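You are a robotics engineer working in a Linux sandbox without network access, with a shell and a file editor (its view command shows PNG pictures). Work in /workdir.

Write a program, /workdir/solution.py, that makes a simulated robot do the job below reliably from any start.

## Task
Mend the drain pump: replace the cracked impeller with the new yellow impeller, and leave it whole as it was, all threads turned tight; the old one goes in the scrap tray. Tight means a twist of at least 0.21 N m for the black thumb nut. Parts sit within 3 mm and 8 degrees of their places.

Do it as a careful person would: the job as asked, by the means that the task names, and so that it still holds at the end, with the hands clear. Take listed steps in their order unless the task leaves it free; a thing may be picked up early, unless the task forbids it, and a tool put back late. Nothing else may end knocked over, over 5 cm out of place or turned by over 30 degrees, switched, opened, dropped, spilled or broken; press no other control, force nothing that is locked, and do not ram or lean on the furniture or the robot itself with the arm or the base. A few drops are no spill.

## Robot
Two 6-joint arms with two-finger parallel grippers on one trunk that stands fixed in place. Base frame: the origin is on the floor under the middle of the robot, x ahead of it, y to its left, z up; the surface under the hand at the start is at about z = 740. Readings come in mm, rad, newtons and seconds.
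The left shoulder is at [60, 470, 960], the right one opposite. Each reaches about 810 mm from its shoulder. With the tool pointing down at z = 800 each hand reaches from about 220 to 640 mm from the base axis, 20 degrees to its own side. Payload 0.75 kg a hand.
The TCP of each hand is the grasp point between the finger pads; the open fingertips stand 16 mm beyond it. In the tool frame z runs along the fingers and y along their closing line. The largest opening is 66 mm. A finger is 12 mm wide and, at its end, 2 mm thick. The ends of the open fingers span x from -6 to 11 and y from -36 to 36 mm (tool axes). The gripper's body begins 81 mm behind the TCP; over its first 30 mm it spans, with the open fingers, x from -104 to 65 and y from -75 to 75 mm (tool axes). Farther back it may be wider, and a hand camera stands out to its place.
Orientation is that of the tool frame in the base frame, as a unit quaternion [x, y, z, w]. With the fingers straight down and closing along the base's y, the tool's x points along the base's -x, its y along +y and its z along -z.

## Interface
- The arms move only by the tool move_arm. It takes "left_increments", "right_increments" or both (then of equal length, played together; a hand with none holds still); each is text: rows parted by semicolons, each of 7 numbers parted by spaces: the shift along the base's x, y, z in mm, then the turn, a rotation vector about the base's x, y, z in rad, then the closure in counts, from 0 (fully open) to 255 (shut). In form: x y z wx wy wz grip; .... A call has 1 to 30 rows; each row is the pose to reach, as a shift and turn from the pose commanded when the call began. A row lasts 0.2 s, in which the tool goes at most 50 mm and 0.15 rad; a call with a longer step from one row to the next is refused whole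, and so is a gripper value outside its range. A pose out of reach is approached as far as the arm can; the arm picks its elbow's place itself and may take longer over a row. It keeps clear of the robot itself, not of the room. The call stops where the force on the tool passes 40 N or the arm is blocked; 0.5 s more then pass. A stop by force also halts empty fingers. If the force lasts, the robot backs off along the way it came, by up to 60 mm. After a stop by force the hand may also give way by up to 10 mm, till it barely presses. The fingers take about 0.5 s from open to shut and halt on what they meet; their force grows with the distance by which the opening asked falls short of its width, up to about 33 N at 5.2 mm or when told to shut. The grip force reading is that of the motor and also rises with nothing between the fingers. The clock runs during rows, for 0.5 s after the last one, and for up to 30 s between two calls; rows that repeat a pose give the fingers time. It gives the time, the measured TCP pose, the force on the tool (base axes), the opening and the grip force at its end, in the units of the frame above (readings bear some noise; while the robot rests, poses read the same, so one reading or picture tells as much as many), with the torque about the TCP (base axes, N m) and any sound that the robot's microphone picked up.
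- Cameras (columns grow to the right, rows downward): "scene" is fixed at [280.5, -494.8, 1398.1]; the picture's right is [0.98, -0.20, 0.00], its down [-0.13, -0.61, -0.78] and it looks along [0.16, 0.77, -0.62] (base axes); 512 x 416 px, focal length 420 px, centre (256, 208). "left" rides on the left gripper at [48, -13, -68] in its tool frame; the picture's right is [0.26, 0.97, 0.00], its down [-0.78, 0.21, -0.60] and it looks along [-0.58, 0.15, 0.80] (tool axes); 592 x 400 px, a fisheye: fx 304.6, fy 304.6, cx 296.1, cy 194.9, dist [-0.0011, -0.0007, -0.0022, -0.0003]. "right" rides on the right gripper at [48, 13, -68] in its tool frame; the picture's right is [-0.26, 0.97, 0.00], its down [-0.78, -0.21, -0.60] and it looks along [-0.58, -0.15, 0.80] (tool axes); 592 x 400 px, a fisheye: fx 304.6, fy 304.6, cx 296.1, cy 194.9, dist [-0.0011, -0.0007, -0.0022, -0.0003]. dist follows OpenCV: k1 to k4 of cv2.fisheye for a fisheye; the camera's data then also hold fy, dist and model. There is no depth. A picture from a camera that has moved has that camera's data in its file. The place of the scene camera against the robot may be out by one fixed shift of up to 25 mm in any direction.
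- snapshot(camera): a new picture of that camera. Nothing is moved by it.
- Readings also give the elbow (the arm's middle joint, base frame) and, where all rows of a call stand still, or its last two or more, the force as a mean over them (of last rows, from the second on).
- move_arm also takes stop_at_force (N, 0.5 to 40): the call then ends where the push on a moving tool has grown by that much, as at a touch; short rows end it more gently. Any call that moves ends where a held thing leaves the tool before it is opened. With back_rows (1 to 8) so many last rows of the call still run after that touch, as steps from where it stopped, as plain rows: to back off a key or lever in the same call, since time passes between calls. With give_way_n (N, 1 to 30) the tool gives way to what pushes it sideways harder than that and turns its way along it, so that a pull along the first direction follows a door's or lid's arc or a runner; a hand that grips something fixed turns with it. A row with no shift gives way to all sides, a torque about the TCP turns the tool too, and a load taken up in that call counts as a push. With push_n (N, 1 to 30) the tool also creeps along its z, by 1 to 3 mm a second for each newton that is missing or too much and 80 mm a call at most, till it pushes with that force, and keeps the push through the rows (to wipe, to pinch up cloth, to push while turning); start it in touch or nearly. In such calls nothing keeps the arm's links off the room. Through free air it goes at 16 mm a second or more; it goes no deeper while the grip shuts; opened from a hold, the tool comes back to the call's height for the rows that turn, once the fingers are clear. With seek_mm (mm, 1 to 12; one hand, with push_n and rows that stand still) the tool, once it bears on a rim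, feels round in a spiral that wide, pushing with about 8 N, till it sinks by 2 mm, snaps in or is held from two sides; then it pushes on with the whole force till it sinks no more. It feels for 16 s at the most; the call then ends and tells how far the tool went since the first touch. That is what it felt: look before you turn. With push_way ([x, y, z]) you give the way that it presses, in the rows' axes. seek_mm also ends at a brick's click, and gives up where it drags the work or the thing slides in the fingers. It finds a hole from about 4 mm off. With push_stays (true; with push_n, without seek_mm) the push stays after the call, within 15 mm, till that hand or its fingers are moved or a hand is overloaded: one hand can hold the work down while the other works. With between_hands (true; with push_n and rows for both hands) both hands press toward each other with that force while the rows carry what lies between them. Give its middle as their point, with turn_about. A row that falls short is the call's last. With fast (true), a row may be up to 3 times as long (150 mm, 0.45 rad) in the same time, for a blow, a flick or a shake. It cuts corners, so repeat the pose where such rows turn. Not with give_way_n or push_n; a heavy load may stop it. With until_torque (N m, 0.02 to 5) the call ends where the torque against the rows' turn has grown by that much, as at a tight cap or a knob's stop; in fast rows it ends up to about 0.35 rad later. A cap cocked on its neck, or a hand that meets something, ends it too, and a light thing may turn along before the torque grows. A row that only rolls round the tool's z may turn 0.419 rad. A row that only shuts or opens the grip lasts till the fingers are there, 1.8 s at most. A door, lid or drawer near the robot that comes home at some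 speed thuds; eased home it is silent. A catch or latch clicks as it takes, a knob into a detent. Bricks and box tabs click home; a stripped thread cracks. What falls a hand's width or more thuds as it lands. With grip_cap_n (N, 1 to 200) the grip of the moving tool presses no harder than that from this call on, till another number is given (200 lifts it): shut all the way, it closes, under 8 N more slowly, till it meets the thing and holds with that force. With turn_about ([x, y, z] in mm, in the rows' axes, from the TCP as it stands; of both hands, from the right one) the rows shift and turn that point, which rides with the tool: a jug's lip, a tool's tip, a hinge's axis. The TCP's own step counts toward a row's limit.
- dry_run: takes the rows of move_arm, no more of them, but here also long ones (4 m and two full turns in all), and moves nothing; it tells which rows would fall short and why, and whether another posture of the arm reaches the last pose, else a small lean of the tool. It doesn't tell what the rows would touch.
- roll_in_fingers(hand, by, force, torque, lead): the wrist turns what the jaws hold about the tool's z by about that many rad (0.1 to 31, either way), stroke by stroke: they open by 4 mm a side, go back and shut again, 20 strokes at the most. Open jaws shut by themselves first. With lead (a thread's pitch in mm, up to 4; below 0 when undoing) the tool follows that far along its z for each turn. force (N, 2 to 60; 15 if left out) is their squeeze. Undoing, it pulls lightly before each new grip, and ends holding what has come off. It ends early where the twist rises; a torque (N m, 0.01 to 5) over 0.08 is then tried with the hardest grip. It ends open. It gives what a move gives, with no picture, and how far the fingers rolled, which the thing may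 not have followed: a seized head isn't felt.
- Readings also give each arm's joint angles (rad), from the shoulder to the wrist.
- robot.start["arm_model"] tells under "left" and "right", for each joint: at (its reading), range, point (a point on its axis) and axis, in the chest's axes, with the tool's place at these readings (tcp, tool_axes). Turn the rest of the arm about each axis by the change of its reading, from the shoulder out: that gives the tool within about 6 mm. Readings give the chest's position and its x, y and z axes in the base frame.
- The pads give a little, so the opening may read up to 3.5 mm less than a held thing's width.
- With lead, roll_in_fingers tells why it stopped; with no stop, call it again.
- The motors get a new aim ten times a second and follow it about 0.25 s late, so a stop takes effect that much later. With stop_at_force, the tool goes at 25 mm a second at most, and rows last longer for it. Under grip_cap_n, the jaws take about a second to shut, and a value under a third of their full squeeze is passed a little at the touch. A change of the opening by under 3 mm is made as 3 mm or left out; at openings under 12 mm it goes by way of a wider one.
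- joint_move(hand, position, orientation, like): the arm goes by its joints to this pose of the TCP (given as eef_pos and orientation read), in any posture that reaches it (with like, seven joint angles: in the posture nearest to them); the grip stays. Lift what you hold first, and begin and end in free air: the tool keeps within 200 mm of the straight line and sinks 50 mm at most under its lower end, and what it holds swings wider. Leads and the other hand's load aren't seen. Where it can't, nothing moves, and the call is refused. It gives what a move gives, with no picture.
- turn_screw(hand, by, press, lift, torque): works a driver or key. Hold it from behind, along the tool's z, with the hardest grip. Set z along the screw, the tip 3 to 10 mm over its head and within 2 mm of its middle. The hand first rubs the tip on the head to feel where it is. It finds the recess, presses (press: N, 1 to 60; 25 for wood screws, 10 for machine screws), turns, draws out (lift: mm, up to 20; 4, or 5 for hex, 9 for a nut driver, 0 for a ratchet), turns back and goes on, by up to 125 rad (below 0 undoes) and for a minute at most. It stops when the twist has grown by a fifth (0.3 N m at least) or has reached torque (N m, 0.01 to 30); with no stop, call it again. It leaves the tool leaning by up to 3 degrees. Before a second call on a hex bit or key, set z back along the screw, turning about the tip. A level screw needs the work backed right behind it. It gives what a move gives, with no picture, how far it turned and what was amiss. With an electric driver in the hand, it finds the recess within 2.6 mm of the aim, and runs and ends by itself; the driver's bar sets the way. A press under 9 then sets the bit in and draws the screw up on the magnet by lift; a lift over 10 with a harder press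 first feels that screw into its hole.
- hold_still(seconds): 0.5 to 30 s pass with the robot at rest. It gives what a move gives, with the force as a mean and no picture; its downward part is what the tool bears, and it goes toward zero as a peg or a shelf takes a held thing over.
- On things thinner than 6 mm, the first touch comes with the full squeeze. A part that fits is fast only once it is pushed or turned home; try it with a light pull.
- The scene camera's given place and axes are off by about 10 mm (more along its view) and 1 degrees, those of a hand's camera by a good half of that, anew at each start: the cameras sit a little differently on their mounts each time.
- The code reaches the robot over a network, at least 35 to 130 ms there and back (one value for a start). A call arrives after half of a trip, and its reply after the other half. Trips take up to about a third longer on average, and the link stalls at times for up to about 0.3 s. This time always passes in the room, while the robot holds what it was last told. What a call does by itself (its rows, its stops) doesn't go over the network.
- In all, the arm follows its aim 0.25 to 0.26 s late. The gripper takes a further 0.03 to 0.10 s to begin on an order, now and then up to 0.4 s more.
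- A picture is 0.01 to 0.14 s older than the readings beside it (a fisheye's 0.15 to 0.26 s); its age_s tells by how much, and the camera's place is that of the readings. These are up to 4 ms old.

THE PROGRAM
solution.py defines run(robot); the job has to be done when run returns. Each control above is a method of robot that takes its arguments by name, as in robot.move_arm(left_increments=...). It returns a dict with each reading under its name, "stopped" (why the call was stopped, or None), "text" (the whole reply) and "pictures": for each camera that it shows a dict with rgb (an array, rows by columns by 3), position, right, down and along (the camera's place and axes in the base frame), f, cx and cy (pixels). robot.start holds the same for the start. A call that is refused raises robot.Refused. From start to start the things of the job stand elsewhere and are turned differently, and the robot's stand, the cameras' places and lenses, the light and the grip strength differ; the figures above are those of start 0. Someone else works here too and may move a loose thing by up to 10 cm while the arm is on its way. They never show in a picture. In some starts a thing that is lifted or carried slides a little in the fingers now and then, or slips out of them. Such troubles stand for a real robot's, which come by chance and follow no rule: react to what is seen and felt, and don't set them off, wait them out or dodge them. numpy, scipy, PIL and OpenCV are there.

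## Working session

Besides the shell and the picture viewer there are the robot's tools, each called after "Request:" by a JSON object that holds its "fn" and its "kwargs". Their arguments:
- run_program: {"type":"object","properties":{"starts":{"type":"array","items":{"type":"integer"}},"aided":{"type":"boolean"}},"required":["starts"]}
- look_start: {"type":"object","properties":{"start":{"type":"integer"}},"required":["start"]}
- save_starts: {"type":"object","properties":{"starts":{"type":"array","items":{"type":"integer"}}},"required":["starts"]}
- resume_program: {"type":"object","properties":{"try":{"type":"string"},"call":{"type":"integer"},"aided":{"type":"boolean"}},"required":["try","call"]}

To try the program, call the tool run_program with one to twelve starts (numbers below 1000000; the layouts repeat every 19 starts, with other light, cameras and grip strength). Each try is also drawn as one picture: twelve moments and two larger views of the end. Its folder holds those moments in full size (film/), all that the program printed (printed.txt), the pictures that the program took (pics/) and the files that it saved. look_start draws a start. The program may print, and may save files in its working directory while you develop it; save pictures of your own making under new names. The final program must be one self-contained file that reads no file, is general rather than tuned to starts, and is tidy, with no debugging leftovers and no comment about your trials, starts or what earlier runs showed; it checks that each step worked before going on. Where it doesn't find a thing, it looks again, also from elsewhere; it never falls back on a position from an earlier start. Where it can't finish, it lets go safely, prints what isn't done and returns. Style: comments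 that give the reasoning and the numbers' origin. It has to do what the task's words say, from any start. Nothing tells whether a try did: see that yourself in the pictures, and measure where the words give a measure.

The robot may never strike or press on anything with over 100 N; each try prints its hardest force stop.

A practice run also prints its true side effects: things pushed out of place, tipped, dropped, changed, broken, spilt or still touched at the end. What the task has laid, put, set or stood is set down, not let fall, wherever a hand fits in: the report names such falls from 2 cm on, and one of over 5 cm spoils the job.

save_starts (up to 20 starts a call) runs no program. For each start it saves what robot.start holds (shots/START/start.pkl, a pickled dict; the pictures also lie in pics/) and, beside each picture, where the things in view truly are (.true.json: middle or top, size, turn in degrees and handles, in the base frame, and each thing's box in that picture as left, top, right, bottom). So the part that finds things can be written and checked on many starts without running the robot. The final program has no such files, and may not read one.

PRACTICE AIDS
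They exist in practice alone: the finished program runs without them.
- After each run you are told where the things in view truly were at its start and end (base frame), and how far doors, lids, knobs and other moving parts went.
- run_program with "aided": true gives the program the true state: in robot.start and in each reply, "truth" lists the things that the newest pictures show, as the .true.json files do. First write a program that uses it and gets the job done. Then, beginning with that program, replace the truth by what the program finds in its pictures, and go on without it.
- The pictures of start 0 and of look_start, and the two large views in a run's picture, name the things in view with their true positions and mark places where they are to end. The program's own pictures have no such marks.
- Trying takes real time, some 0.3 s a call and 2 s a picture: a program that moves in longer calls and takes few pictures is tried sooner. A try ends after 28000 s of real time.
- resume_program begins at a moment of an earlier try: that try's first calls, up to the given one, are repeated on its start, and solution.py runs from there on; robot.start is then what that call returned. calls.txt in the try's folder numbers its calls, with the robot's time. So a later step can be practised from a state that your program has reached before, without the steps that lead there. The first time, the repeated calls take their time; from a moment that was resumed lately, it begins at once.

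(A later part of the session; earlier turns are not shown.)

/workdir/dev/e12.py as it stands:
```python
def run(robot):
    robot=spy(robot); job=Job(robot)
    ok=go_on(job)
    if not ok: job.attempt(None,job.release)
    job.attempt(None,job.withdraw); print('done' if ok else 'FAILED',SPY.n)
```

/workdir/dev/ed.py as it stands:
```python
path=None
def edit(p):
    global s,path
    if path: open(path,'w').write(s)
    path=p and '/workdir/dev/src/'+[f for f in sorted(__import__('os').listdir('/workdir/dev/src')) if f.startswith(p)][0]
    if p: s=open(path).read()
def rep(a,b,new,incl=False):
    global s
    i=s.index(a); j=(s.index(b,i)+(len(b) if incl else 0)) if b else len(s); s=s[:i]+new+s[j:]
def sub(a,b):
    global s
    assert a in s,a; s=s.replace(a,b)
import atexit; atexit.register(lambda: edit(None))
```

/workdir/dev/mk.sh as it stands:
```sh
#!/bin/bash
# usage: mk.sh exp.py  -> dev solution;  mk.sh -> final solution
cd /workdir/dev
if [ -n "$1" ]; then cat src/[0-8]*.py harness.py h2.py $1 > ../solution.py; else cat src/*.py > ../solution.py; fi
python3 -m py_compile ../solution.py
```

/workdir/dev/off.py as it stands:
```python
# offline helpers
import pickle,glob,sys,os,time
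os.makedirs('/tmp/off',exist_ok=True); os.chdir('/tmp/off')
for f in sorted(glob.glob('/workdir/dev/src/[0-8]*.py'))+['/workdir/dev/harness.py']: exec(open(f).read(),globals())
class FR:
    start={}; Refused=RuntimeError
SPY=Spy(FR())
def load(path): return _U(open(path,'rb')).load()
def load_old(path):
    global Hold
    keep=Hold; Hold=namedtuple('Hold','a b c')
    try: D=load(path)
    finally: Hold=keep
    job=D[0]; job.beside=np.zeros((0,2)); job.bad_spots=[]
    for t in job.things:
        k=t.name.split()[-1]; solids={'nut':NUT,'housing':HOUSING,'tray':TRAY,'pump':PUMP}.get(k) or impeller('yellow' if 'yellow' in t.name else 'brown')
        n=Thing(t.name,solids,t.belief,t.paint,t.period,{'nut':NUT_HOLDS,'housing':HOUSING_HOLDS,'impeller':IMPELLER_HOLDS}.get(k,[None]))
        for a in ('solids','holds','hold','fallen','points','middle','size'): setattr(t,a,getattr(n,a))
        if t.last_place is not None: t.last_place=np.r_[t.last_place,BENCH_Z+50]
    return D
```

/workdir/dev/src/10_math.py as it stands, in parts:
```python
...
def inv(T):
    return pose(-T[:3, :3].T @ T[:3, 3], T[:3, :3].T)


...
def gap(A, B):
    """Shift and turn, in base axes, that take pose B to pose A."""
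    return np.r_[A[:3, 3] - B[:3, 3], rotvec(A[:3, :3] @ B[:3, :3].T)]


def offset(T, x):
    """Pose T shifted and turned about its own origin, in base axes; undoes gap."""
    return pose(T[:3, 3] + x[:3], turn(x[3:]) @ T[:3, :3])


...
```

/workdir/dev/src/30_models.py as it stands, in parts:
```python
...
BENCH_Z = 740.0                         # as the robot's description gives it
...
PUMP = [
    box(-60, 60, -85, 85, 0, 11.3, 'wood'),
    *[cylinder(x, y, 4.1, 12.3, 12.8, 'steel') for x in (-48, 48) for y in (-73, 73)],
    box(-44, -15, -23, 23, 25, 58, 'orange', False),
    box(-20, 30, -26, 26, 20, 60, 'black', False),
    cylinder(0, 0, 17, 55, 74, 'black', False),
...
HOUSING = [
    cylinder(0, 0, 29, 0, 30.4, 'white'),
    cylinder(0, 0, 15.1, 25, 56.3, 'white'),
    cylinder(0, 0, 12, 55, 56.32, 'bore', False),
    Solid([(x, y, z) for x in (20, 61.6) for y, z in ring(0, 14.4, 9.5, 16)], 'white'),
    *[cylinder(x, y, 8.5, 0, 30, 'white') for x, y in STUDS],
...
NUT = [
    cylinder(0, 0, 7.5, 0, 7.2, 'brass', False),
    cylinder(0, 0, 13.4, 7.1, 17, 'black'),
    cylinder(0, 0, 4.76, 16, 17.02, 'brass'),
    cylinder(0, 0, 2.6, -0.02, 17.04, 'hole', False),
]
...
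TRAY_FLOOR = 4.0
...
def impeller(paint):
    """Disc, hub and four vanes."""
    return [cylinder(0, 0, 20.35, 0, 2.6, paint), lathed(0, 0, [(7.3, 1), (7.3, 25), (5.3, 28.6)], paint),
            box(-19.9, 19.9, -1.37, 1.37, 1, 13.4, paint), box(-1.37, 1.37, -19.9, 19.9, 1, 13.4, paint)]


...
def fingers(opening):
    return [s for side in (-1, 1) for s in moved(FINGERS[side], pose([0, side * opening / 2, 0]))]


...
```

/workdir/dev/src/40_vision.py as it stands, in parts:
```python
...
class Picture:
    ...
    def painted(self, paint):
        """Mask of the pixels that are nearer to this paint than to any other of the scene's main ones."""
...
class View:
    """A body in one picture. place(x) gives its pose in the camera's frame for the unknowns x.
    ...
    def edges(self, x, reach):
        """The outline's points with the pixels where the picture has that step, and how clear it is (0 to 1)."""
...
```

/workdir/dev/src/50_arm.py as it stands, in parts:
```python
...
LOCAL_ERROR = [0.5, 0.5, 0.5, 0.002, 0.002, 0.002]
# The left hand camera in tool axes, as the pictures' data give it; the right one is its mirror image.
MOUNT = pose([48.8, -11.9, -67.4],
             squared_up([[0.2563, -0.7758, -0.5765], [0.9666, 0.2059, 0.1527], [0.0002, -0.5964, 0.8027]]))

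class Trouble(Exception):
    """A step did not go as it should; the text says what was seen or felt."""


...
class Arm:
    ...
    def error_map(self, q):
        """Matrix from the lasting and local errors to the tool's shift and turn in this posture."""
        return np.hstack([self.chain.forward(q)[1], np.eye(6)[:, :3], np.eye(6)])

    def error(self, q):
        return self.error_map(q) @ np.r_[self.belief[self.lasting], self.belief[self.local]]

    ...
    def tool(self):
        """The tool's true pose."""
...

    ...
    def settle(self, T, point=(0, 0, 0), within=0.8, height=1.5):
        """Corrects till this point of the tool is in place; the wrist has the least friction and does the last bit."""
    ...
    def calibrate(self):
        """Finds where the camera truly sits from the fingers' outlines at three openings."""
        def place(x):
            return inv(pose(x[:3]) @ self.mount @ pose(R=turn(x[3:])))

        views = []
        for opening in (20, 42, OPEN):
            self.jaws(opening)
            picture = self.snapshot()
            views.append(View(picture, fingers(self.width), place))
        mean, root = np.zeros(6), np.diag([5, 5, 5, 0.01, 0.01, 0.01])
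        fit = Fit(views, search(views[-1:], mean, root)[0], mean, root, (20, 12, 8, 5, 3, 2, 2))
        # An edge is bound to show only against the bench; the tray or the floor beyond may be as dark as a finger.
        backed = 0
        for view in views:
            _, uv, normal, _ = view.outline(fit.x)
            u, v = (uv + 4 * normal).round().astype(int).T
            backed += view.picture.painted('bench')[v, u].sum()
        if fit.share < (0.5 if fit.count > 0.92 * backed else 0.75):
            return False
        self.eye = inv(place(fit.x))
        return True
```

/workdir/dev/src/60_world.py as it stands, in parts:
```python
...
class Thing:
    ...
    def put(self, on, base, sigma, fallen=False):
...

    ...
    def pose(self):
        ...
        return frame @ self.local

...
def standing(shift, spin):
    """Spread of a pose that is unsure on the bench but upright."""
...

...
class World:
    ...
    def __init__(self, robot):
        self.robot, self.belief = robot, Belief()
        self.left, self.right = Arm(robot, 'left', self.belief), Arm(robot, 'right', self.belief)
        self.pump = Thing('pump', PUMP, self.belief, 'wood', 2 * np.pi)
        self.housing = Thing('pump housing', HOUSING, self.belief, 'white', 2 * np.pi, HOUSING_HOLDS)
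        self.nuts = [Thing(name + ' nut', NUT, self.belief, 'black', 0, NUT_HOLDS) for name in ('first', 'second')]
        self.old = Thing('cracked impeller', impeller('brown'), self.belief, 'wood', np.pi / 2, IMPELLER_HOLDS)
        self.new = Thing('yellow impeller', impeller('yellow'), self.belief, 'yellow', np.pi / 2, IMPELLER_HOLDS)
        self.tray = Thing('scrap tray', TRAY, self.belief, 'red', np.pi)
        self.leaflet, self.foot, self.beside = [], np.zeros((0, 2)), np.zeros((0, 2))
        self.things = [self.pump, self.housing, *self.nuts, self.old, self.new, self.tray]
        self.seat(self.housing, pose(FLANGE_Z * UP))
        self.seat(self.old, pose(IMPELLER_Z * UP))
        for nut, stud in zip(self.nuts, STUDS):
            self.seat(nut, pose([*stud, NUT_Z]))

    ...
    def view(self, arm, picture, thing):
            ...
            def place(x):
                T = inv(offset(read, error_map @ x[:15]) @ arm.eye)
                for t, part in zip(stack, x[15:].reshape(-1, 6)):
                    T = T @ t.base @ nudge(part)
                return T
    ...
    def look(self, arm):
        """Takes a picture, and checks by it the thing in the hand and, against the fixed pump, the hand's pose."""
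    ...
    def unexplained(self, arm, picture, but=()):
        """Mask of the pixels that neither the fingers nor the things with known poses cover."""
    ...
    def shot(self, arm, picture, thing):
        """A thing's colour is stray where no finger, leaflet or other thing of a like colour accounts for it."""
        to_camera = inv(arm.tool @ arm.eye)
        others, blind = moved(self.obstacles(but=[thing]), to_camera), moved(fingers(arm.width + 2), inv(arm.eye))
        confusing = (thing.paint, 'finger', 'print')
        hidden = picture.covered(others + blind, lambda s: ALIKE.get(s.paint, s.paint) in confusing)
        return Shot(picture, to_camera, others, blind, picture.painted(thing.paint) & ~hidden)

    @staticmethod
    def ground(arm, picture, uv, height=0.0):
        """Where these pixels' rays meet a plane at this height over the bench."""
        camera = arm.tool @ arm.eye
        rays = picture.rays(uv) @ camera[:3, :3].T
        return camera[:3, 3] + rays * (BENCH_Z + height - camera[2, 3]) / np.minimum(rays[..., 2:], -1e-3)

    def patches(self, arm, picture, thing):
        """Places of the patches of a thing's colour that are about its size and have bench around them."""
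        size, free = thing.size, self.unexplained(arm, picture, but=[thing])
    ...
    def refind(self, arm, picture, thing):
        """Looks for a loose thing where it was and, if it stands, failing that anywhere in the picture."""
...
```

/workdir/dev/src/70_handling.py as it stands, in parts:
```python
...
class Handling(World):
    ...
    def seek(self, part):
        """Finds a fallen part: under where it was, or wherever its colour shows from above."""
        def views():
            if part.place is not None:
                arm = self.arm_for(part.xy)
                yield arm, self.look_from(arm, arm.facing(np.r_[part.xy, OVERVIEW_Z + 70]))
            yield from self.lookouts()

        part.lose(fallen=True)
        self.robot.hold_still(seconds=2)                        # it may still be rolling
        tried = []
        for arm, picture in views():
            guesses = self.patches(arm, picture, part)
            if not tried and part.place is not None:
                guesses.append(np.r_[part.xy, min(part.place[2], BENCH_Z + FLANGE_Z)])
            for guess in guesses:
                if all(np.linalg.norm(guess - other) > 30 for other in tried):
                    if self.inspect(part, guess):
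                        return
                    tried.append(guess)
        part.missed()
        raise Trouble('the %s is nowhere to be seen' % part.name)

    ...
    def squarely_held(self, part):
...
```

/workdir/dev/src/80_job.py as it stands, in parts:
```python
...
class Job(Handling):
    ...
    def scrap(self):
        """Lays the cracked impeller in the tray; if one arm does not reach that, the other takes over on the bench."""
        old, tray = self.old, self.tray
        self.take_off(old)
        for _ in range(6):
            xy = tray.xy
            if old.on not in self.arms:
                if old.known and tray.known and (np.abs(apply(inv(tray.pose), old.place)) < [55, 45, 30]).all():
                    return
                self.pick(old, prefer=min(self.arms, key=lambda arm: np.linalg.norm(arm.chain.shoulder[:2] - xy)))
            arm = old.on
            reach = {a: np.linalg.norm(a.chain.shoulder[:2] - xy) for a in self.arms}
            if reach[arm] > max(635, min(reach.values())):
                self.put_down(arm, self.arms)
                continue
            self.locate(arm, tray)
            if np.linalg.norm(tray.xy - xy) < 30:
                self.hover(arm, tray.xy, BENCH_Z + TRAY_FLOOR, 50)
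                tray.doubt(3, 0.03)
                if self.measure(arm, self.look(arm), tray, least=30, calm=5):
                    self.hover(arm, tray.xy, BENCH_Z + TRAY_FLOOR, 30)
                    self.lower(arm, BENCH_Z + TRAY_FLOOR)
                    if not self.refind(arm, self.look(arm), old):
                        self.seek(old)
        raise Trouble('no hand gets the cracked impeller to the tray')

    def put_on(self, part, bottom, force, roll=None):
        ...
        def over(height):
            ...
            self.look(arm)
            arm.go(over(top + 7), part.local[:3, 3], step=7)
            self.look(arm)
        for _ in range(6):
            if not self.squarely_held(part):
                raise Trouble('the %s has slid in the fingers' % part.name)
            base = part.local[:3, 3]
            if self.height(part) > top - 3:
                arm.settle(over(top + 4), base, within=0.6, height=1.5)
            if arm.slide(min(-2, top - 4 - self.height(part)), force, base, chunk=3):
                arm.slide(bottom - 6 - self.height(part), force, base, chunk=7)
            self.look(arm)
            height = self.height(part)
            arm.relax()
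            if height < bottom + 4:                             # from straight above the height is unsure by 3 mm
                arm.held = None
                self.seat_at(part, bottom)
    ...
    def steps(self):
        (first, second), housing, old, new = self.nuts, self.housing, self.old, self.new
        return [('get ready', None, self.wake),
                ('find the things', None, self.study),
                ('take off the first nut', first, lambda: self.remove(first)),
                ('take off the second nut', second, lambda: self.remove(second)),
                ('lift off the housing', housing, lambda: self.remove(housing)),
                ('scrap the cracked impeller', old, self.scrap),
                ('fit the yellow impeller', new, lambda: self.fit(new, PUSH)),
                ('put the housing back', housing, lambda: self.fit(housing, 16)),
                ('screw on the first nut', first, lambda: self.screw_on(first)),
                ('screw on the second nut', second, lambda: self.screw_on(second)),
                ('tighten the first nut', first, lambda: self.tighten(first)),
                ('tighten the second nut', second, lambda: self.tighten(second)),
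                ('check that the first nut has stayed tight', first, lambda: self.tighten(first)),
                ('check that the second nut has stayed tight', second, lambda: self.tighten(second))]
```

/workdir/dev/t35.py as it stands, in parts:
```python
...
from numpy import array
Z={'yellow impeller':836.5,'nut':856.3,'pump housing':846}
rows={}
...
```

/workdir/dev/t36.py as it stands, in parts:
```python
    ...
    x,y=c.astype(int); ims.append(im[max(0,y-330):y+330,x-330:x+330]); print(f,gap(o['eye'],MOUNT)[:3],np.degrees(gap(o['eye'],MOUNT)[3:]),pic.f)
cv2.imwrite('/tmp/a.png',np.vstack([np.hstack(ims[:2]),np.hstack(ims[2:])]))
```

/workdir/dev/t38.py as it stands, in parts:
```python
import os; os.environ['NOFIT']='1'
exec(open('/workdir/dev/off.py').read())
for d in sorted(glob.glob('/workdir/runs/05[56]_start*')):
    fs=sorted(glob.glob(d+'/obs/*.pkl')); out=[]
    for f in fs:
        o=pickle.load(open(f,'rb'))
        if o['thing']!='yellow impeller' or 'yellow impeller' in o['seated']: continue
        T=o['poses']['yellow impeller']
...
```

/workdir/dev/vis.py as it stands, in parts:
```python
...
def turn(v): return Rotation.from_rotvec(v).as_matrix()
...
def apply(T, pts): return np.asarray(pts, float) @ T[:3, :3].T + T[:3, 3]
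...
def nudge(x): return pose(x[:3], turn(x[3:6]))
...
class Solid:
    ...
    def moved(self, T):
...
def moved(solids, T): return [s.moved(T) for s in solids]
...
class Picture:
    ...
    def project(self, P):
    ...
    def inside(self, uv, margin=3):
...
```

```bash
cd /workdir/dev && cat > t39.py <<'E'
import os; os.environ['NOFIT']='1'
exec(open('/workdir/dev/off.py').read())
from scipy.optimize import least_squares
for d in sorted(glob.glob('/workdir/runs/056_start*'))+sorted(glob.glob('/workdir/runs/055_start6[0-3]')):
    fs=sorted(glob.glob(d+'/obs/*.pkl')); D=[]
    for f in fs:
        o=pickle.load(open(f,'rb'))
        if o['thing']!='pump': continue
        pic=Picture(o['pic']); T=o['poses']['pump']
        S={'pump housing':HOUSING,'first nut':NUT,'second nut':NUT,'cracked impeller':impeller('brown'),'yellow impeller':impeller('yellow')}
        body=PUMP+[s for n in o['seated'] for s in moved(S[n],inv(T)@o['poses'][n])]
        blind=moved(fingers(o['width']),inv(o['eye']))+(moved(S[o['held']],o['poses'][o['held']]) if o['held'] else [])
        v=View(pic,body,lambda x:T@nudge(x),[],blind)
        P,uv,n,w=v.edges(np.zeros(6),3); k=w>0.5
        if k.sum()>100 and np.allclose(o['eye'],D[0][-1] if D else o['eye']): D.append((pic,T,P[k],uv[k],n[k],o['eye']))
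    D=D[:14]
    def res(x):
        out=[]
        for i,(pic,T,P,uv,n,_) in enumerate(D):
            pic.f=np.array([304.6]*2)*(1+x[0]); pic.dist=[-0.0011+x[1],-0.0007,-0.0022,-0.0003]; pic.centre=np.array([296.1,194.9])+x[2:4]
            out.append(((pic.project(apply(T@nudge(x[4+6*i:][:6]),P))-uv)*n).sum(1))
        return np.concatenate(out)
    x0=np.zeros(4+6*len(D)); r0=res(x0); r=least_squares(res,x0,loss='cauchy',f_scale=0.5)
    print(d[-11:],len(D),'f%% %.2f k1 %.4f'%(100*r.x[0],r.x[1]),r.x[2:4],'med',np.median(abs(r0)).round(2),np.median(abs(r.fun)).round(2),'mean shift',r.x[4:].reshape(-1,6).mean(0)*[1,1,1,57,57,57])
E
python3 t39.py
```

```text
056_start41 14 f% -0.25 k1 -0.0008 [ 0.69 -1.8 ] med 0.42 0.15 mean shift [ 0.3   0.12  1.1   0.02 -0.13 -0.01]
056_start58 14 f% -0.23 k1 0.0000 [ 0.65 -1.5 ] med 0.35 0.2 mean shift [ 0.05 -0.23  0.86 -0.04  0.02 -0.02]
056_start61 14 f% -0.18 k1 -0.0013 [ 0.59 -1.14] med 0.43 0.17 mean shift [ 0.79  0.06  0.84  0.04 -0.23  0.01]
056_start67 14 f% -0.23 k1 -0.0021 [ 1.09 -2.41] med 0.36 0.15 mean shift [ 0.59  0.02  1.02  0.01 -0.14 -0.1 ]
056_start68 14 f% -0.18 k1 -0.0008 [ 0.43 -1.38] med 0.36 0.17 mean shift [ 0.14 -0.25  0.74 -0.05 -0.07 -0.05]
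056_start69 14 f% 0.15 k1 -0.0079 [1.61 2.03] med 1.37 0.16 mean shift [-0.1  -0.01  2.89 -0.01  0.04 -0.11]
055_start60 14 f% -0.33 k1 -0.0001 [ 0.24 -1.89] med 0.46 0.15 mean shift [ 0.15 -0.47  1.17 -0.11 -0.08  0.  ]
055_start61 14 f% -0.24 k1 -0.0005 [ 0.66 -1.6 ] med 0.41 0.17 mean shift [ 0.47  0.16  1.    0.03 -0.15  0.01]
055_start62 14 f% -0.26 k1 -0.0008 [ 0.83 -1.9 ] med 0.46 0.16 mean shift [-0.06 -0.12  0.85  0.    0.04  0.01]
055_start63 14 f% -0.19 k1 -0.0010 [ 1.53 -1.96] med 0.31 0.16 mean shift [ 0.18 -0.46  0.91 -0.1  -0.08 -0.06]
```

```bash
cd /workdir/dev && cat > t40.py <<'E'
import os; os.environ['NOFIT']='1'
exec(open('/workdir/dev/off.py').read())
for d in sorted(glob.glob('/workdir/runs/05[156]_start*')):
    R={'left':[],'right':[]}
    for f in sorted(glob.glob(d+'/finds/*.pkl')):
        job,arm,pd,th,truth=load(f); pic=Picture(pd)
        g=gap(inv(arm.read)@pic.given@inv(arm.mount),np.eye(4)); b=gap(pic.given@inv(arm.mount),arm.read)
        R[arm.side].append(np.r_[b[:3],np.degrees(b[3:])])
    for s,r in R.items():
        if r: print(d[-11:],s[0],len(r),np.mean(r,0),np.std(r,0))
E
python3 t40.py
```

```text
051_start43 l 16 [ 0.08 -0.13  0.01 -0.01 -0.03 -0.11] [0.14 0.18 0.11 0.04 0.05 0.05]
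051_start43 r 5 [-0.22 -0.01  1.19  0.03  0.   -0.07] [0.07 0.12 0.17 0.04 0.02 0.05]
051_start44 l 11 [-0.09 -0.09 -0.06 -0.04  0.05  0.03] [0.09 0.16 0.16 0.04 0.03 0.03]
051_start44 r 5 [-0.36  0.16  1.05 -0.04  0.03  0.06] [0.17 0.06 0.13 0.06 0.02 0.02]
051_start45 l 14 [ 0.02  0.02 -0.02 -0.    0.01 -0.03] [0.1  0.12 0.15 0.04 0.03 0.04]
051_start45 r 8 [-0.16  0.23  1.18 -0.02  0.02 -0.01] [0.11 0.13 0.16 0.03 0.05 0.04]
051_start46 l 14 [ 0.01 -0.12  0.07 -0.06 -0.04 -0.02] [0.2  0.11 0.19 0.04 0.05 0.06]
051_start46 r 4 [-0.08  0.04  1.15 -0.06 -0.08 -0.02] [0.12 0.13 0.08 0.04 0.02 0.03]
051_start47 l 12 [-0.03 -0.01 -0.07  0.03  0.02 -0.02] [0.14 0.18 0.14 0.05 0.05 0.05]
051_start47 r 5 [-0.3   0.23  1.08 -0.02  0.02 -0.  ] [0.15 0.13 0.13 0.02 0.04 0.05]
051_start48 l 13 [ 0.11 -0.15  0.13 -0.09 -0.14 -0.01] [0.14 0.16 0.16 0.04 0.05 0.04]
051_start48 r 4 [-0.18  0.11  1.09 -0.09 -0.11  0.02] [0.1  0.12 0.15 0.04 0.08 0.03]
055_start41 l 7 [-0.06 -0.04  0.05 -0.03 -0.05 -0.05] [0.09 0.1  0.07 0.04 0.03 0.04]
055_start41 r 4 [-0.44  0.15  1.08  0.   -0.04 -0.02] [0.13 0.22 0.11 0.03 0.05 0.03]
055_start60 l 8 [ 0.17  0.13  0.    0.12 -0.09 -0.05] [0.13 0.08 0.15 0.03 0.04 0.04]
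055_start60 r 4 [-0.35  0.34  1.06  0.05 -0.1   0.07] [0.06 0.11 0.1  0.06 0.03 0.03]
055_start61 l 6 [ 0.   -0.02  0.02 -0.11  0.08 -0.07] [0.14 0.17 0.08 0.04 0.04 0.03]
055_start61 r 4 [-0.32  0.06  0.98 -0.05  0.05 -0.02] [0.15 0.07 0.06 0.04 0.04 0.05]
055_start62 l 7 [ 0.03 -0.06  0.06  0.02 -0.16 -0.09] [0.2  0.1  0.08 0.01 0.02 0.01]
055_start62 r 5 [-0.22  0.1   1.17 -0.01 -0.08 -0.  ] [0.11 0.19 0.19 0.07 0.02 0.02]
055_start63 l 5 [ 0.09 -0.1   0.15  0.07 -0.03 -0.11] [0.06 0.09 0.17 0.06 0.04 0.  ]
055_start63 r 4 [-0.4   0.33  1.01  0.04 -0.01 -0.05] [0.13 0.11 0.04 0.02 0.03 0.02]
055_start64 l 7 [ 0.06 -0.09 -0.   -0.03 -0.05  0.01] [0.13 0.14 0.08 0.06 0.03 0.03]
055_start64 r 5 [-0.21  0.21  1.24 -0.02 -0.04 -0.  ] [0.24 0.26 0.21 0.02 0.03 0.04]
055_start65 l 6 [ 0.01 -0.11 -0.25 -0.06 -0.02 -0.12] [0.1  0.05 0.11 0.03 0.04 0.03]
055_start65 r 4 [ 0.07  0.37  0.92 -0.05 -0.02 -0.05] [0.05 0.15 0.11 0.04 0.01 0.03]
055_start66 l 6 [ 0.17 -0.03 -0.11  0.08 -0.05  0.02] [0.07 0.14 0.11 0.01 0.02 0.04]
055_start66 r 5 [-0.13  0.29  1.26  0.06 -0.02 -0.04] [0.07 0.03 0.13 0.01 0.04 0.02]
056_start41 l 6 [ 0.16 -0.04 -0.05 -0.01 -0.06 -0.04] [0.07 0.27 0.1  0.02 0.04 0.06]
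056_start41 r 4 [-0.24  0.16  0.94 -0.03 -0.06  0.02] [0.17 0.13 0.08 0.04 0.03 0.02]
056_start58 l 5 [ 0.24 -0.13 -0.14  0.06 -0.05 -0.02] [0.12 0.18 0.15 0.04 0.04 0.01]
056_start58 r 4 [-0.32  0.2   1.11 -0.02 -0.04 -0.02] [0.1  0.11 0.19 0.05 0.04 0.06]
056_start61 l 4 [-0.14 -0.07 -0.   -0.08  0.07 -0.06] [0.08 0.07 0.   0.04 0.01 0.  ]
056_start61 r 4 [-0.27  0.11  1.08 -0.08  0.05  0.02] [0.1  0.14 0.11 0.07 0.02 0.03]
056_start67 l 7 [-0.05 -0.17 -0.03 -0.04  0.01 -0.01] [0.22 0.05 0.11 0.03 0.05 0.02]
056_start67 r 4 [-0.38  0.21  1.1  -0.07  0.03  0.05] [0.14 0.06 0.08 0.03 0.06 0.06]
056_start68 l 7 [ 0.05  0.06 -0.13  0.   -0.03 -0.05] [0.1  0.16 0.09 0.03 0.03 0.04]
056_start69 l 10 [ 1.99 -0.02 -3.79 -0.03 -0.02 -0.06] [1.29 0.83 0.2  0.06 0.05 0.05]
056_start69 r 6 [-0.22  0.2   1.18  0.04 -0.05  0.02] [0.09 0.16 0.11 0.05 0.06 0.03]
```

```bash
cd /workdir/dev && grep -n "mount\|MOUNT\|\.given" src/*.py h2.py harness.py; cat src/20_solids.py | head -40; cat > t41.py <<'E'
import os; os.environ['NOFIT']='1'
exec(open('/workdir/dev/off.py').read())
ims=[]
for d in sorted(glob.glob('/workdir/runs/0[45]?_start*')):
    out=[]
    fs=sorted(glob.glob(d+'/finds/*scrap_tray.pkl'))[-1:]+sorted(glob.glob(d+'/finds/*cracked_impeller.pkl'))[-1:]
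    for f in fs:
        try: job,arm,pd,th,truth=load(f)
        except Exception as e: continue
        pic=Picture(pd)
        if not job.tray.known: continue
        grid=np.mgrid[-54:55:3,-45:46:3,10:11].reshape(3,-1).T
        uv=pic.project(apply(inv(arm.tool@arm.eye)@job.tray.pose,grid))
        u,v=uv[pic.inside(uv,1)].round().astype(int).T
        free=job.unexplained(arm,pic,but=[job.tray]+[job.old]*(arm.held is not job.old))
        out.append('%s held%d free %d wood %d red %d black %d'%(th.name[:5],arm.held is not None,9*free[v,u].sum(),*[9*(free&pic.painted(p))[v,u].sum() for p in ('wood','red','black')]))
        if th is job.old and len(u):
            im=pd['rgb'].copy(); m=(free&pic.painted('wood')).astype(np.uint8); c,_=cv2.findContours(m,cv2.RETR_LIST,cv2.CHAIN_APPROX_NONE); cv2.drawContours(im,c,-1,(0,255,0),1)
            cv2.putText(im,d[-11:],(150,30),0,0.8,(255,255,0),2); ims.append(cv2.resize(im[:300,120:470,::-1],None,fx=.6,fy=.6,interpolation=cv2.INTER_AREA))
    if out: print(d[-11:],' | '.join(out))
ims=ims[-36:]; ims+=[0*ims[0]]*(-len(ims)%6)
cv2.imwrite('/tmp/a.png',np.vstack([np.hstack(ims[k:k+6]) for k in range(0,len(ims),6)]))
E
python3 t41.py
```

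```text
src/40_vision.py:11:        self.given = pose(data['position'], squared_up(np.column_stack([data['right'], data['down'], data['along']])))
src/50_arm.py:18:MOUNT = pose([48.8, -11.9, -67.4],
src/50_arm.py:99:        self.mount = MOUNT if side == 'left' else np.diag([1, -1, 1, 1.0]) @ MOUNT @ np.diag([-1, 1, 1, 1.0])
src/50_arm.py:100:        self.eye = self.mount                                   # where the camera truly sits
src/50_arm.py:345:            return inv(pose(x[:3]) @ self.mount @ pose(R=turn(x[3:])))
src/60_world.py:117:            error_map, read = arm.error_map(arm.q), picture.given @ inv(arm.mount)
h2.py:16:_wrap(Arm,'calibrate',lambda a:gap(a.eye,a.mount)[:3].round(1))
# ----------------------------------------------------------------------------- shapes

# Colours as (brightness, red - blue, green - magenta), typical of the cameras' pictures.
# Only their differences are used, so exposure and colour cast matter little.
CHANNELS = np.array([[1 / 3, 1 / 3, 1 / 3], [1, 0, -1], [-0.5, 1, -0.5]], np.float32)
PAINT = {'bench': (135, -40, 3), 'wood': (160, 100, 15), 'black': (50, 2, 0), 'white': (200, 5, 1),
         'orange': (125, 150, -30), 'brass': (85, 90, 0), 'steel': (150, 8, 0), 'hole': (35, 15, 0),
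         'yellow': (165, 150, 45), 'red': (100, 140, -65), 'finger': (42, 2, 0), 'bore': (110, 8, 0),
         'brown': (110, 70, 5), 'seal': (95, 110, -35), 'print': (200, 5, 1)}
ALIKE = {'hole': 'black', 'bore': 'black', 'steel': 'white', 'brass': 'wood', 'brown': 'wood', 'seal': 'red'}


class Solid:
    """A convex body of one colour. Only the outline of a traced solid is used for measuring."""

    def __init__(self, points, paint, traced=True):
        self.points, self.paint, self.traced = np.array(points, float), paint, traced
        hull = ConvexHull(self.points)
        _, first, face = np.unique(np.round(hull.equations, 5) + 0.0, axis=0, return_index=True, return_inverse=True)
        face = face.ravel()
        self.planes = hull.equations[first]
        self.middle, self.volume = self.points.mean(0), hull.volume
        self.radius = np.linalg.norm(self.points - self.middle, axis=1).max()
        # Each edge: its two corners and the two faces that meet there.
        self.edges = np.array([(*np.delete(hull.simplices[a], k), face[a], face[b])
                               for a, around in enumerate(hull.neighbors) for k, b in enumerate(around)
                               if face[a] < face[b]])

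    def moved(self, T):
        solid = copy.copy(self)
        solid.points, solid.middle, solid.planes = apply(T, self.points), apply(T, self.middle), self.planes @ inv(T)
        return solid


def moved(solids, T):
    return [s.moved(T) for s in solids]


def ring(x, y, r, n=24):
    """Corners of a polygon that stands in for a circle of radius r."""
040_start11 scrap held1 free 6669 wood 0 red 4122 black 0 | crack held0 free 8946 wood 990 red 6993 black 63
/040_start3 scrap held1 free 5238 wood 0 red 5238 black 0 | crack held0 free 8262 wood 1107 red 6804 black 0
/040_start5 scrap held1 free 5490 wood 0 red 2772 black 0 | crack held0 free 8253 wood 1044 red 5391 black 0
/040_start7 scrap held1 free 5598 wood 0 red 5499 black 0 | crack held0 free 8613 wood 1062 red 7101 black 0
/040_start8 scrap held1 free 5571 wood 0 red 5454 black 0 | crack held0 free 8865 wood 1134 red 7101 black 9
/040_start9 scrap held1 free 5382 wood 0 red 5373 black 0 | crack held0 free 8937 wood 1062 red 7389 black 9
041_start12 scrap held1 free 5769 wood 0 red 5661 black 0 | crack held0 free 8919 wood 1170 red 7344 black 0
041_start14 scrap held1 free 7614 wood 0 red 6111 black 0 | crack held0 free 9324 wood 1107 red 7605 black 0
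041_start15 scrap held1 free 5760 wood 0 red 5661 black 0 | crack held0 free 9243 wood 1071 red 7614 black 27
041_start16 scrap held1 free 4662 wood 0 red 4545 black 0 | crack held0 free 8136 wood 1071 red 6606 black 0
041_start17 scrap held1 free 6696 wood 0 red 4707 black 0 | crack held0 free 9648 wood 1143 red 7632 black 0
042_start10 scrap held1 free 5679 wood 0 red 5607 black 0 | crack held0 free 8136 wood 864 red 6696 black 45
042_start15 crack held0 free 0 wood 0 red 0 black 0
042_start18 crack held0 free 2700 wood 0 red 1890 black 0
042_start20 scrap held1 free 5985 wood 0 red 5940 black 0 | crack held0 free 8532 wood 1053 red 7101 black 9
042_start22 scrap held1 free 5733 wood 0 red 5580 black 0 | crack held0 free 8820 wood 1143 red 7326 black 18
044_start40 scrap held1 free 6507 wood 0 red 3663 black 0 | crack held0 free 9369 wood 1098 red 6795 black 45
044_start41 scrap held1 free 5769 wood 0 red 4671 black 0 | crack held0 free 8343 wood 1107 red 6813 black 27
051_start43 scrap held1 free 6057 wood 0 red 5778 black 0 | crack held0 free 8550 wood 945 red 6408 black 81
051_start44 scrap held1 free 6444 wood 0 red 6435 black 0 | crack held0 free 8811 wood 1107 red 7371 black 9
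051_start45 scrap held1 free 6237 wood 0 red 6048 black 0 | crack held0 free 9423 wood 1152 red 7875 black 9
051_start46 scrap held1 free 5508 wood 0 red 5445 black 0 | crack held0 free 9117 wood 1125 red 7587 black 0
051_start47 scrap held1 free 5733 wood 0 red 4671 black 0 | crack held0 free 8937 wood 1071 red 6966 black 0
051_start48 scrap held1 free 5517 wood 0 red 2916 black 0 | crack held0 free 8523 wood 954 red 6453 black 18
052_start51 crack held0 free 8739 wood 981 red 4266 black 180
052_start52 scrap held1 free 6696 wood 0 red 6642 black 0 | crack held0 free 9036 wood 1089 red 7596 black 36
052_start54 crack held0 free 8406 wood 981 red 6813 black 36
052_start55 scrap held1 free 5337 wood 0 red 4347 black 0 | crack held0 free 8082 wood 999 red 4734 black 63
052_start57 scrap held1 free 5364 wood 0 red 3006 black 0 | crack held0 free 7821 wood 1044 red 5931 black 18
052_start58 scrap held1 free 6354 wood 0 red 5958 black 0 | crack held0 free 8190 wood 1143 red 6435 black 0
055_start41 scrap held1 free 5058 wood 0 red 5058 black 0 | crack held0 free 8253 wood 1116 red 6759 black 18
055_start60 scrap held1 free 5562 wood 0 red 5346 black 0 | crack held0 free 8370 wood 1134 red 6696 black 0
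055_start61 scrap held1 free 6147 wood 0 red 6084 black 0 | crack held0 free 9027 wood 1125 red 7497 black 0
055_start62 scrap held1 free 4806 wood 0 red 3789 black 0 | crack held0 free 7371 wood 909 red 4626 black 153
055_start63 scrap held1 free 7146 wood 0 red 7065 black 0 | crack held0 free 9162 wood 1107 red 7677 black 0
055_start64 scrap held1 free 6408 wood 0 red 5436 black 0 | crack held0 free 9360 wood 1107 red 7767 black 0
055_start65 scrap held1 free 6012 wood 0 red 5508 black 0 | crack held0 free 9558 wood 1134 red 7776 black 9
055_start66 scrap held1 free 5535 wood 0 red 3393 black 0 | crack held0 free 8559 wood 1170 red 5103 black 0
056_start41 scrap held1 free 5175 wood 0 red 5166 black 0 | crack held0 free 8433 wood 1134 red 6948 black 27
056_start58 scrap held1 free 5751 wood 0 red 5193 black 0 | crack held0 free 8037 wood 1080 red 5931 black 0
056_start61 scrap held1 free 5472 wood 0 red 5391 black 0 | crack held0 free 8190 wood 999 red 6687 black 27
056_start67 scrap held1 free 5940 wood 0 red 5886 black 0 | crack held0 free 9207 wood 1044 red 7758 black 0
056_start68 scrap held1 free 4833 wood 0 red 2754 black 0 | crack held0 free 7605 wood 1179 red 5652 black 9
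056_start69 scrap held1 free 5166 wood 0 red 1881 black 0 | crack held0 free 8073 wood 1143 red 4167 black 0
```

View /tmp/a.png

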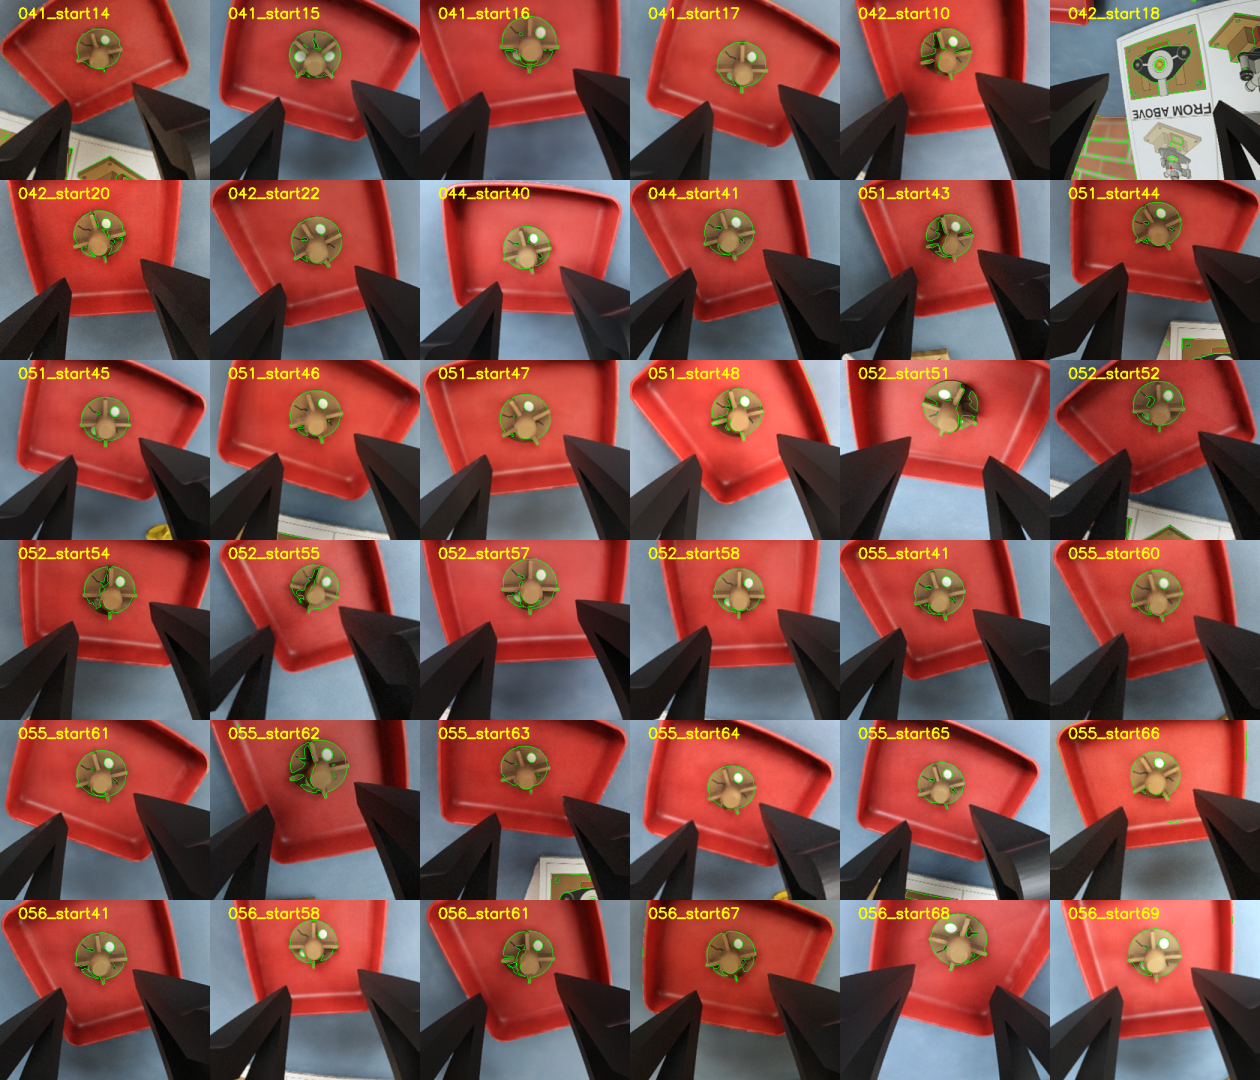

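```bash
cd /workdir/dev && cp -r src src_before_mount && cat > /tmp/e.py <<'E'
exec(open('ed.py').read())
edit('50')
rep("# The left hand camera in tool axes","\n\nclass Trouble","")
sub("""        self.mount = MOUNT if side == 'left' else np.diag([1, -1, 1, 1.0]) @ MOUNT @ np.diag([-1, 1, 1, 1.0])
        self.eye = self.mount                                   # where the camera truly sits
""","""        self.eye = None                                         # the camera's pose in tool axes, once calibrated
""")
sub('''        """Finds where the camera truly sits from the fingers' outlines at three openings."""
        def place(x):
            return inv(pose(x[:3]) @ self.mount @ pose(R=turn(x[3:])))
''','''        """Finds where the camera truly sits, near its given place, from the fingers' outlines at three openings."""
        def place(x):
            return inv(pose(x[:3]) @ mount @ pose(R=turn(x[3:])))
''')
sub("""        mean, root = np.zeros(6), np.diag([5, 5, 5, 0.01, 0.01, 0.01])
""","""        mount, mean, root = inv(self.read) @ picture.given, np.zeros(6), np.diag([5, 5, 5, 0.01, 0.01, 0.01])
""")
edit('60')
sub("error_map, read = arm.error_map(arm.q), picture.given @ inv(arm.mount)","error_map = arm.error_map(arm.q)")
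sub("T = inv(offset(read, error_map @ x[:15]) @ arm.eye)","T = inv(offset(arm.read, error_map @ x[:15]) @ arm.eye)")
sub('''    @staticmethod
    def crossing(''','''    def seen_in_tray(self, arm, picture):
        """Looks for the cracked impeller on the tray's floor by its colour alone, since on red its outline is faint."""
        floor = apply(self.tray.pose, np.mgrid[-54:55:3, -45:46:3, 10:11].reshape(3, -1).T)
        uv = picture.project(apply(inv(arm.tool @ arm.eye), floor))
        floor, (u, v) = floor[picture.inside(uv, 1)], uv[picture.inside(uv, 1)].round().astype(int).T
        free = self.unexplained(arm, picture, but=[self.tray, self.old])
        brown, red = ((picture.painted(thing.paint) & free)[v, u] for thing in (self.old, self.tray))
        # Its disc would cover 145 of these points; a third of that will do, if the tray shows around it.
        seen = 48 < brown.sum() < red.sum()
        if seen:
            self.old.put(None, pose([*floor[brown, :2].mean(0), BENCH_Z + TRAY_FLOOR]), standing(2, 0.05))
        return seen

    @staticmethod
    def crossing(''')
edit('70')
sub("""            guesses = self.patches(arm, picture, part)
""","""            if part is self.old and self.tray.known and self.seen_in_tray(arm, picture):
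                return
            guesses = self.patches(arm, picture, part)
""")
edit('80')
sub("if not self.refind(arm, self.look(arm), old):","if not self.seen_in_tray(arm, self.look(arm)):")
sub("""        for _ in range(6):
            if not self.squarely_held(part):""","""        # After two misses it feels round the aim, at twice the pictures' usual error.
        for aside in ((0, 0), (0, 0), (1.2, 0), (-1.2, 0), (0, 1.2), (0, -1.2)):
            if not self.squarely_held(part):""")
sub("arm.settle(over(top + 4), base, within=0.6, height=1.5)","arm.settle(over(top + 4) @ pose([*aside, 0]), base, within=0.6, height=1.5)")
E
python3 /tmp/e.py; sed -i "s/gap(a.eye,a.mount)\[:3\].round(1)/a.eye is not None and a.eye[:3,3].round(1)/" h2.py; sed -n 10,24p src/50_arm.py; grep -n "\.eye" src/*.py | wc -l; awk 'length>120{print FILENAME": "FNR}' src/*.py; sed -i 's/    robot=spy(robot); job=Job(robot)/    os.environ["NOFIT"]="1"\n&/' e12.py; ./mk.sh e12.py; df -h /workdir | tail -1
```

```text
STIFFNESS = np.array([195, 195, 195, 45, 45, 20]) * 1000.0      # N mm per rad that a blocked joint lags
MOST_LEAD = np.array([0.05, 0.09, 0.07, 0.05, 0.05, 0.05])      # with more, the robot takes the arm for blocked
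TOUCH = 7.0                             # N: friction alone reads up to 5 N going up or down
# The readings' errors act like offsets of the six joints, a shift, and a small rest that is local to a posture.
# Their spreads add up to the "some millimetres and 2 to 6 degrees" of the robot's description.
LASTING_ERROR = [0.02, 0.01, 0.015, 0.045, 0.03, 0.045, 4, 4, 6]
LOCAL_ERROR = [0.5, 0.5, 0.5, 0.002, 0.002, 0.002]


class Trouble(Exception):
    """A step did not go as it should; the text says what was seen or felt."""


class Stopped(Trouble):
    """The robot has cut a move short."""
22
/dev/vda        252G   13G   69G  16% /
```

Request:
{"fn": "run_program", "kwargs": {"starts": [61,69,70,71,72,73]}}

```text
start 61: the program ran to its end; ended at 831 s after 590 calls; force stops 0; side effects: none; picture: runs/057_start61/film.png
truly, at the start (base frame, mm): yellow impeller middle [367.0, 51.0, 754.0], turned 63.0 degrees; pump housing middle [506.0, 200.0, 846.0], turned -90.0 degrees; black thumb nut middle [478.0, 254.0, 856.0], turned -90.0 degrees; black thumb nut middle [478.0, 146.0, 856.0], turned -90.0 degrees; drain scrap top [428.0, -159.0, 744.0], turned -90.0 degrees; scrap tray middle [428.0, -159.0, 755.0], turned -90.0 degrees
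truly, at the end (base frame, mm): pump housing middle [507.0, 200.0, 846.0], turned -90.0 degrees; black thumb nut middle [478.0, 254.0, 856.0], turned 148.0 degrees; black thumb nut middle [478.0, 146.0, 856.0], turned 151.0 degrees; cracked impeller middle [431.0, -155.0, 758.0], turned -93.0 degrees; drain scrap top [428.0, -159.0, 744.0], turned -90.0 degrees; scrap tray middle [428.0, -159.0, 755.0], turned -90.0 degrees
done 590

start 69: the program ran to its end; ended at 1929 s after 1047 calls; force stops 0; side effects: none; picture: runs/057_start69/film.png
truly, at the start (base frame, mm): yellow impeller middle [595.0, 147.0, 754.0], turned -94.0 degrees; pump housing middle [506.0, 150.0, 846.0], turned -90.0 degrees; black thumb nut middle [478.0, 204.0, 856.0], turned -90.0 degrees; black thumb nut middle [478.0, 96.0, 856.0], turned -90.0 degrees; drain scrap top [405.0, -119.0, 744.0], turned 36.0 degrees; scrap tray middle [405.0, -119.0, 755.0], turned 36.0 degrees
truly, at the end (base frame, mm): yellow impeller middle [490.0, 150.0, 836.0], turned -179.0 degrees; pump housing middle [212.0, 283.0, 762.0], turned -64.0 degrees; black thumb nut middle [483.0, 329.0, 748.0], turned 22.0 degrees; black thumb nut middle [337.0, 211.0, 748.0], turned -8.0 degrees; cracked impeller middle [394.0, -129.0, 758.0], turned -135.0 degrees; drain scrap top [405.0, -119.0, 744.0], turned 36.0 degrees; scrap tray middle [405.0, -119.0, 755.0], turned 36.0 degrees
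Trouble: the views of the yellow impeller do not agree
Trouble: the pump housing slipped out of the fingers
Trouble: the pump housing is nowhere to be seen
Trouble: the pump housing is nowhere to be seen
Trouble: the pump housing is nowhere to be seen
Trouble: the pump housing is nowhere to be seen
Trouble: the pump housing is nowhere to be seen
Trouble: the pump housing is nowhere to be seen
Trouble: the pump housing is nowhere to be seen
Trouble: the pump housing is nowhere to be seen
Trouble: the pump housing is nowhere to be seen
NOT DONE put the housing back
FAILED 1047

start 70: the program ran to its end; ended at 779 s after 545 calls; force stops 0; side effects: none; picture: runs/057_start70/film.png
truly, at the start (base frame, mm): yellow impeller middle [391.0, 279.0, 754.0], turned -39.0 degrees; pump housing middle [556.0, 250.0, 846.0], turned -90.0 degrees; black thumb nut middle [528.0, 304.0, 856.0], turned -90.0 degrees; black thumb nut middle [528.0, 196.0, 856.0], turned -90.0 degrees; drain scrap top [416.0, 13.0, 744.0], turned -159.0 degrees; front panel middle [490.0, -820.0, 773.0], turned 0.0 degrees
truly, at the end (base frame, mm): pump housing middle [557.0, 250.0, 846.0], turned -90.0 degrees; black thumb nut middle [528.0, 304.0, 856.0], turned 172.0 degrees; black thumb nut middle [528.0, 196.0, 856.0], turned 174.0 degrees; cracked impeller middle [419.0, 12.0, 758.0], turned -148.0 degrees; drain scrap top [416.0, 13.0, 744.0], turned -159.0 degrees
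done 545

start 71: the program ran to its end; ended at 843 s after 586 calls; force stops 0; side effects: none; picture: runs/057_start71/film.png
truly, at the start (base frame, mm): yellow impeller middle [379.0, 22.0, 754.0], turned 25.0 degrees; pump housing middle [506.0, 150.0, 846.0], turned -90.0 degrees; black thumb nut middle [478.0, 204.0, 856.0], turned -90.0 degrees; black thumb nut middle [478.0, 96.0, 856.0], turned -90.0 degrees; drain scrap top [548.0, -97.0, 744.0], turned -37.0 degrees; scrap tray middle [548.0, -97.0, 755.0], turned -37.0 degrees
truly, at the end (base frame, mm): pump housing middle [506.0, 151.0, 846.0], turned -90.0 degrees; black thumb nut middle [478.0, 204.0, 856.0], turned 177.0 degrees; black thumb nut middle [478.0, 96.0, 856.0], turned 149.0 degrees; cracked impeller middle [551.0, -96.0, 758.0], turned -158.0 degrees; drain scrap top [548.0, -97.0, 744.0], turned -37.0 degrees; scrap tray middle [548.0, -97.0, 755.0], turned -37.0 degrees
done 586

start 72: the program ran to its end; ended at 888 s after 632 calls; force stops 0; side effects: none; picture: runs/057_start72/film.png
truly, at the start (base frame, mm): yellow impeller middle [513.0, 7.0, 754.0], turned 0.0 degrees; pump housing middle [506.0, 150.0, 846.0], turned -90.0 degrees; black thumb nut middle [478.0, 204.0, 856.0], turned -90.0 degrees; black thumb nut middle [478.0, 96.0, 856.0], turned -90.0 degrees; cracked impeller middle [490.0, 150.0, 836.0], turned -90.0 degrees; drain scrap top [510.0, -177.0, 744.0], turned -93.0 degrees; scrap tray middle [510.0, -177.0, 755.0], turned -93.0 degrees
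truly, at the end (base frame, mm): yellow impeller middle [490.0, 150.0, 836.0], turned -90.0 degrees; pump housing middle [507.0, 149.0, 846.0], turned -91.0 degrees; black thumb nut middle [478.0, 204.0, 856.0], turned 162.0 degrees; black thumb nut middle [478.0, 96.0, 856.0], turned 177.0 degrees; cracked impeller middle [510.0, -177.0, 758.0], turned -147.0 degrees; drain scrap top [510.0, -177.0, 744.0], turned -93.0 degrees; scrap tray middle [510.0, -177.0, 755.0], turned -93.0 degrees
done 632

start 73: the program ran to its end; ended at 897 s after 632 calls; force stops 0; side effects: none; picture: runs/057_start73/film.png
truly, at the start (base frame, mm): yellow impeller middle [391.0, 81.0, 754.0], turned 105.0 degrees; pump housing middle [506.0, 200.0, 846.0], turned -90.0 degrees; black thumb nut middle [478.0, 254.0, 856.0], turned -90.0 degrees; black thumb nut middle [478.0, 146.0, 856.0], turned -90.0 degrees; drain scrap top [505.0, -127.0, 744.0], turned -56.0 degrees; scrap tray middle [505.0, -127.0, 755.0], turned -56.0 degrees
truly, at the end (base frame, mm): pump housing middle [506.0, 200.0, 846.0], turned -90.0 degrees; black thumb nut middle [478.0, 254.0, 856.0], turned -174.0 degrees; black thumb nut middle [478.0, 146.0, 856.0], turned -18.0 degrees; cracked impeller middle [504.0, -128.0, 758.0], turned -157.0 degrees; drain scrap top [505.0, -127.0, 744.0], turned -56.0 degrees; scrap tray middle [505.0, -127.0, 755.0], turned -56.0 degrees
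Trouble: the second nut has slid in the fingers
done 632
```

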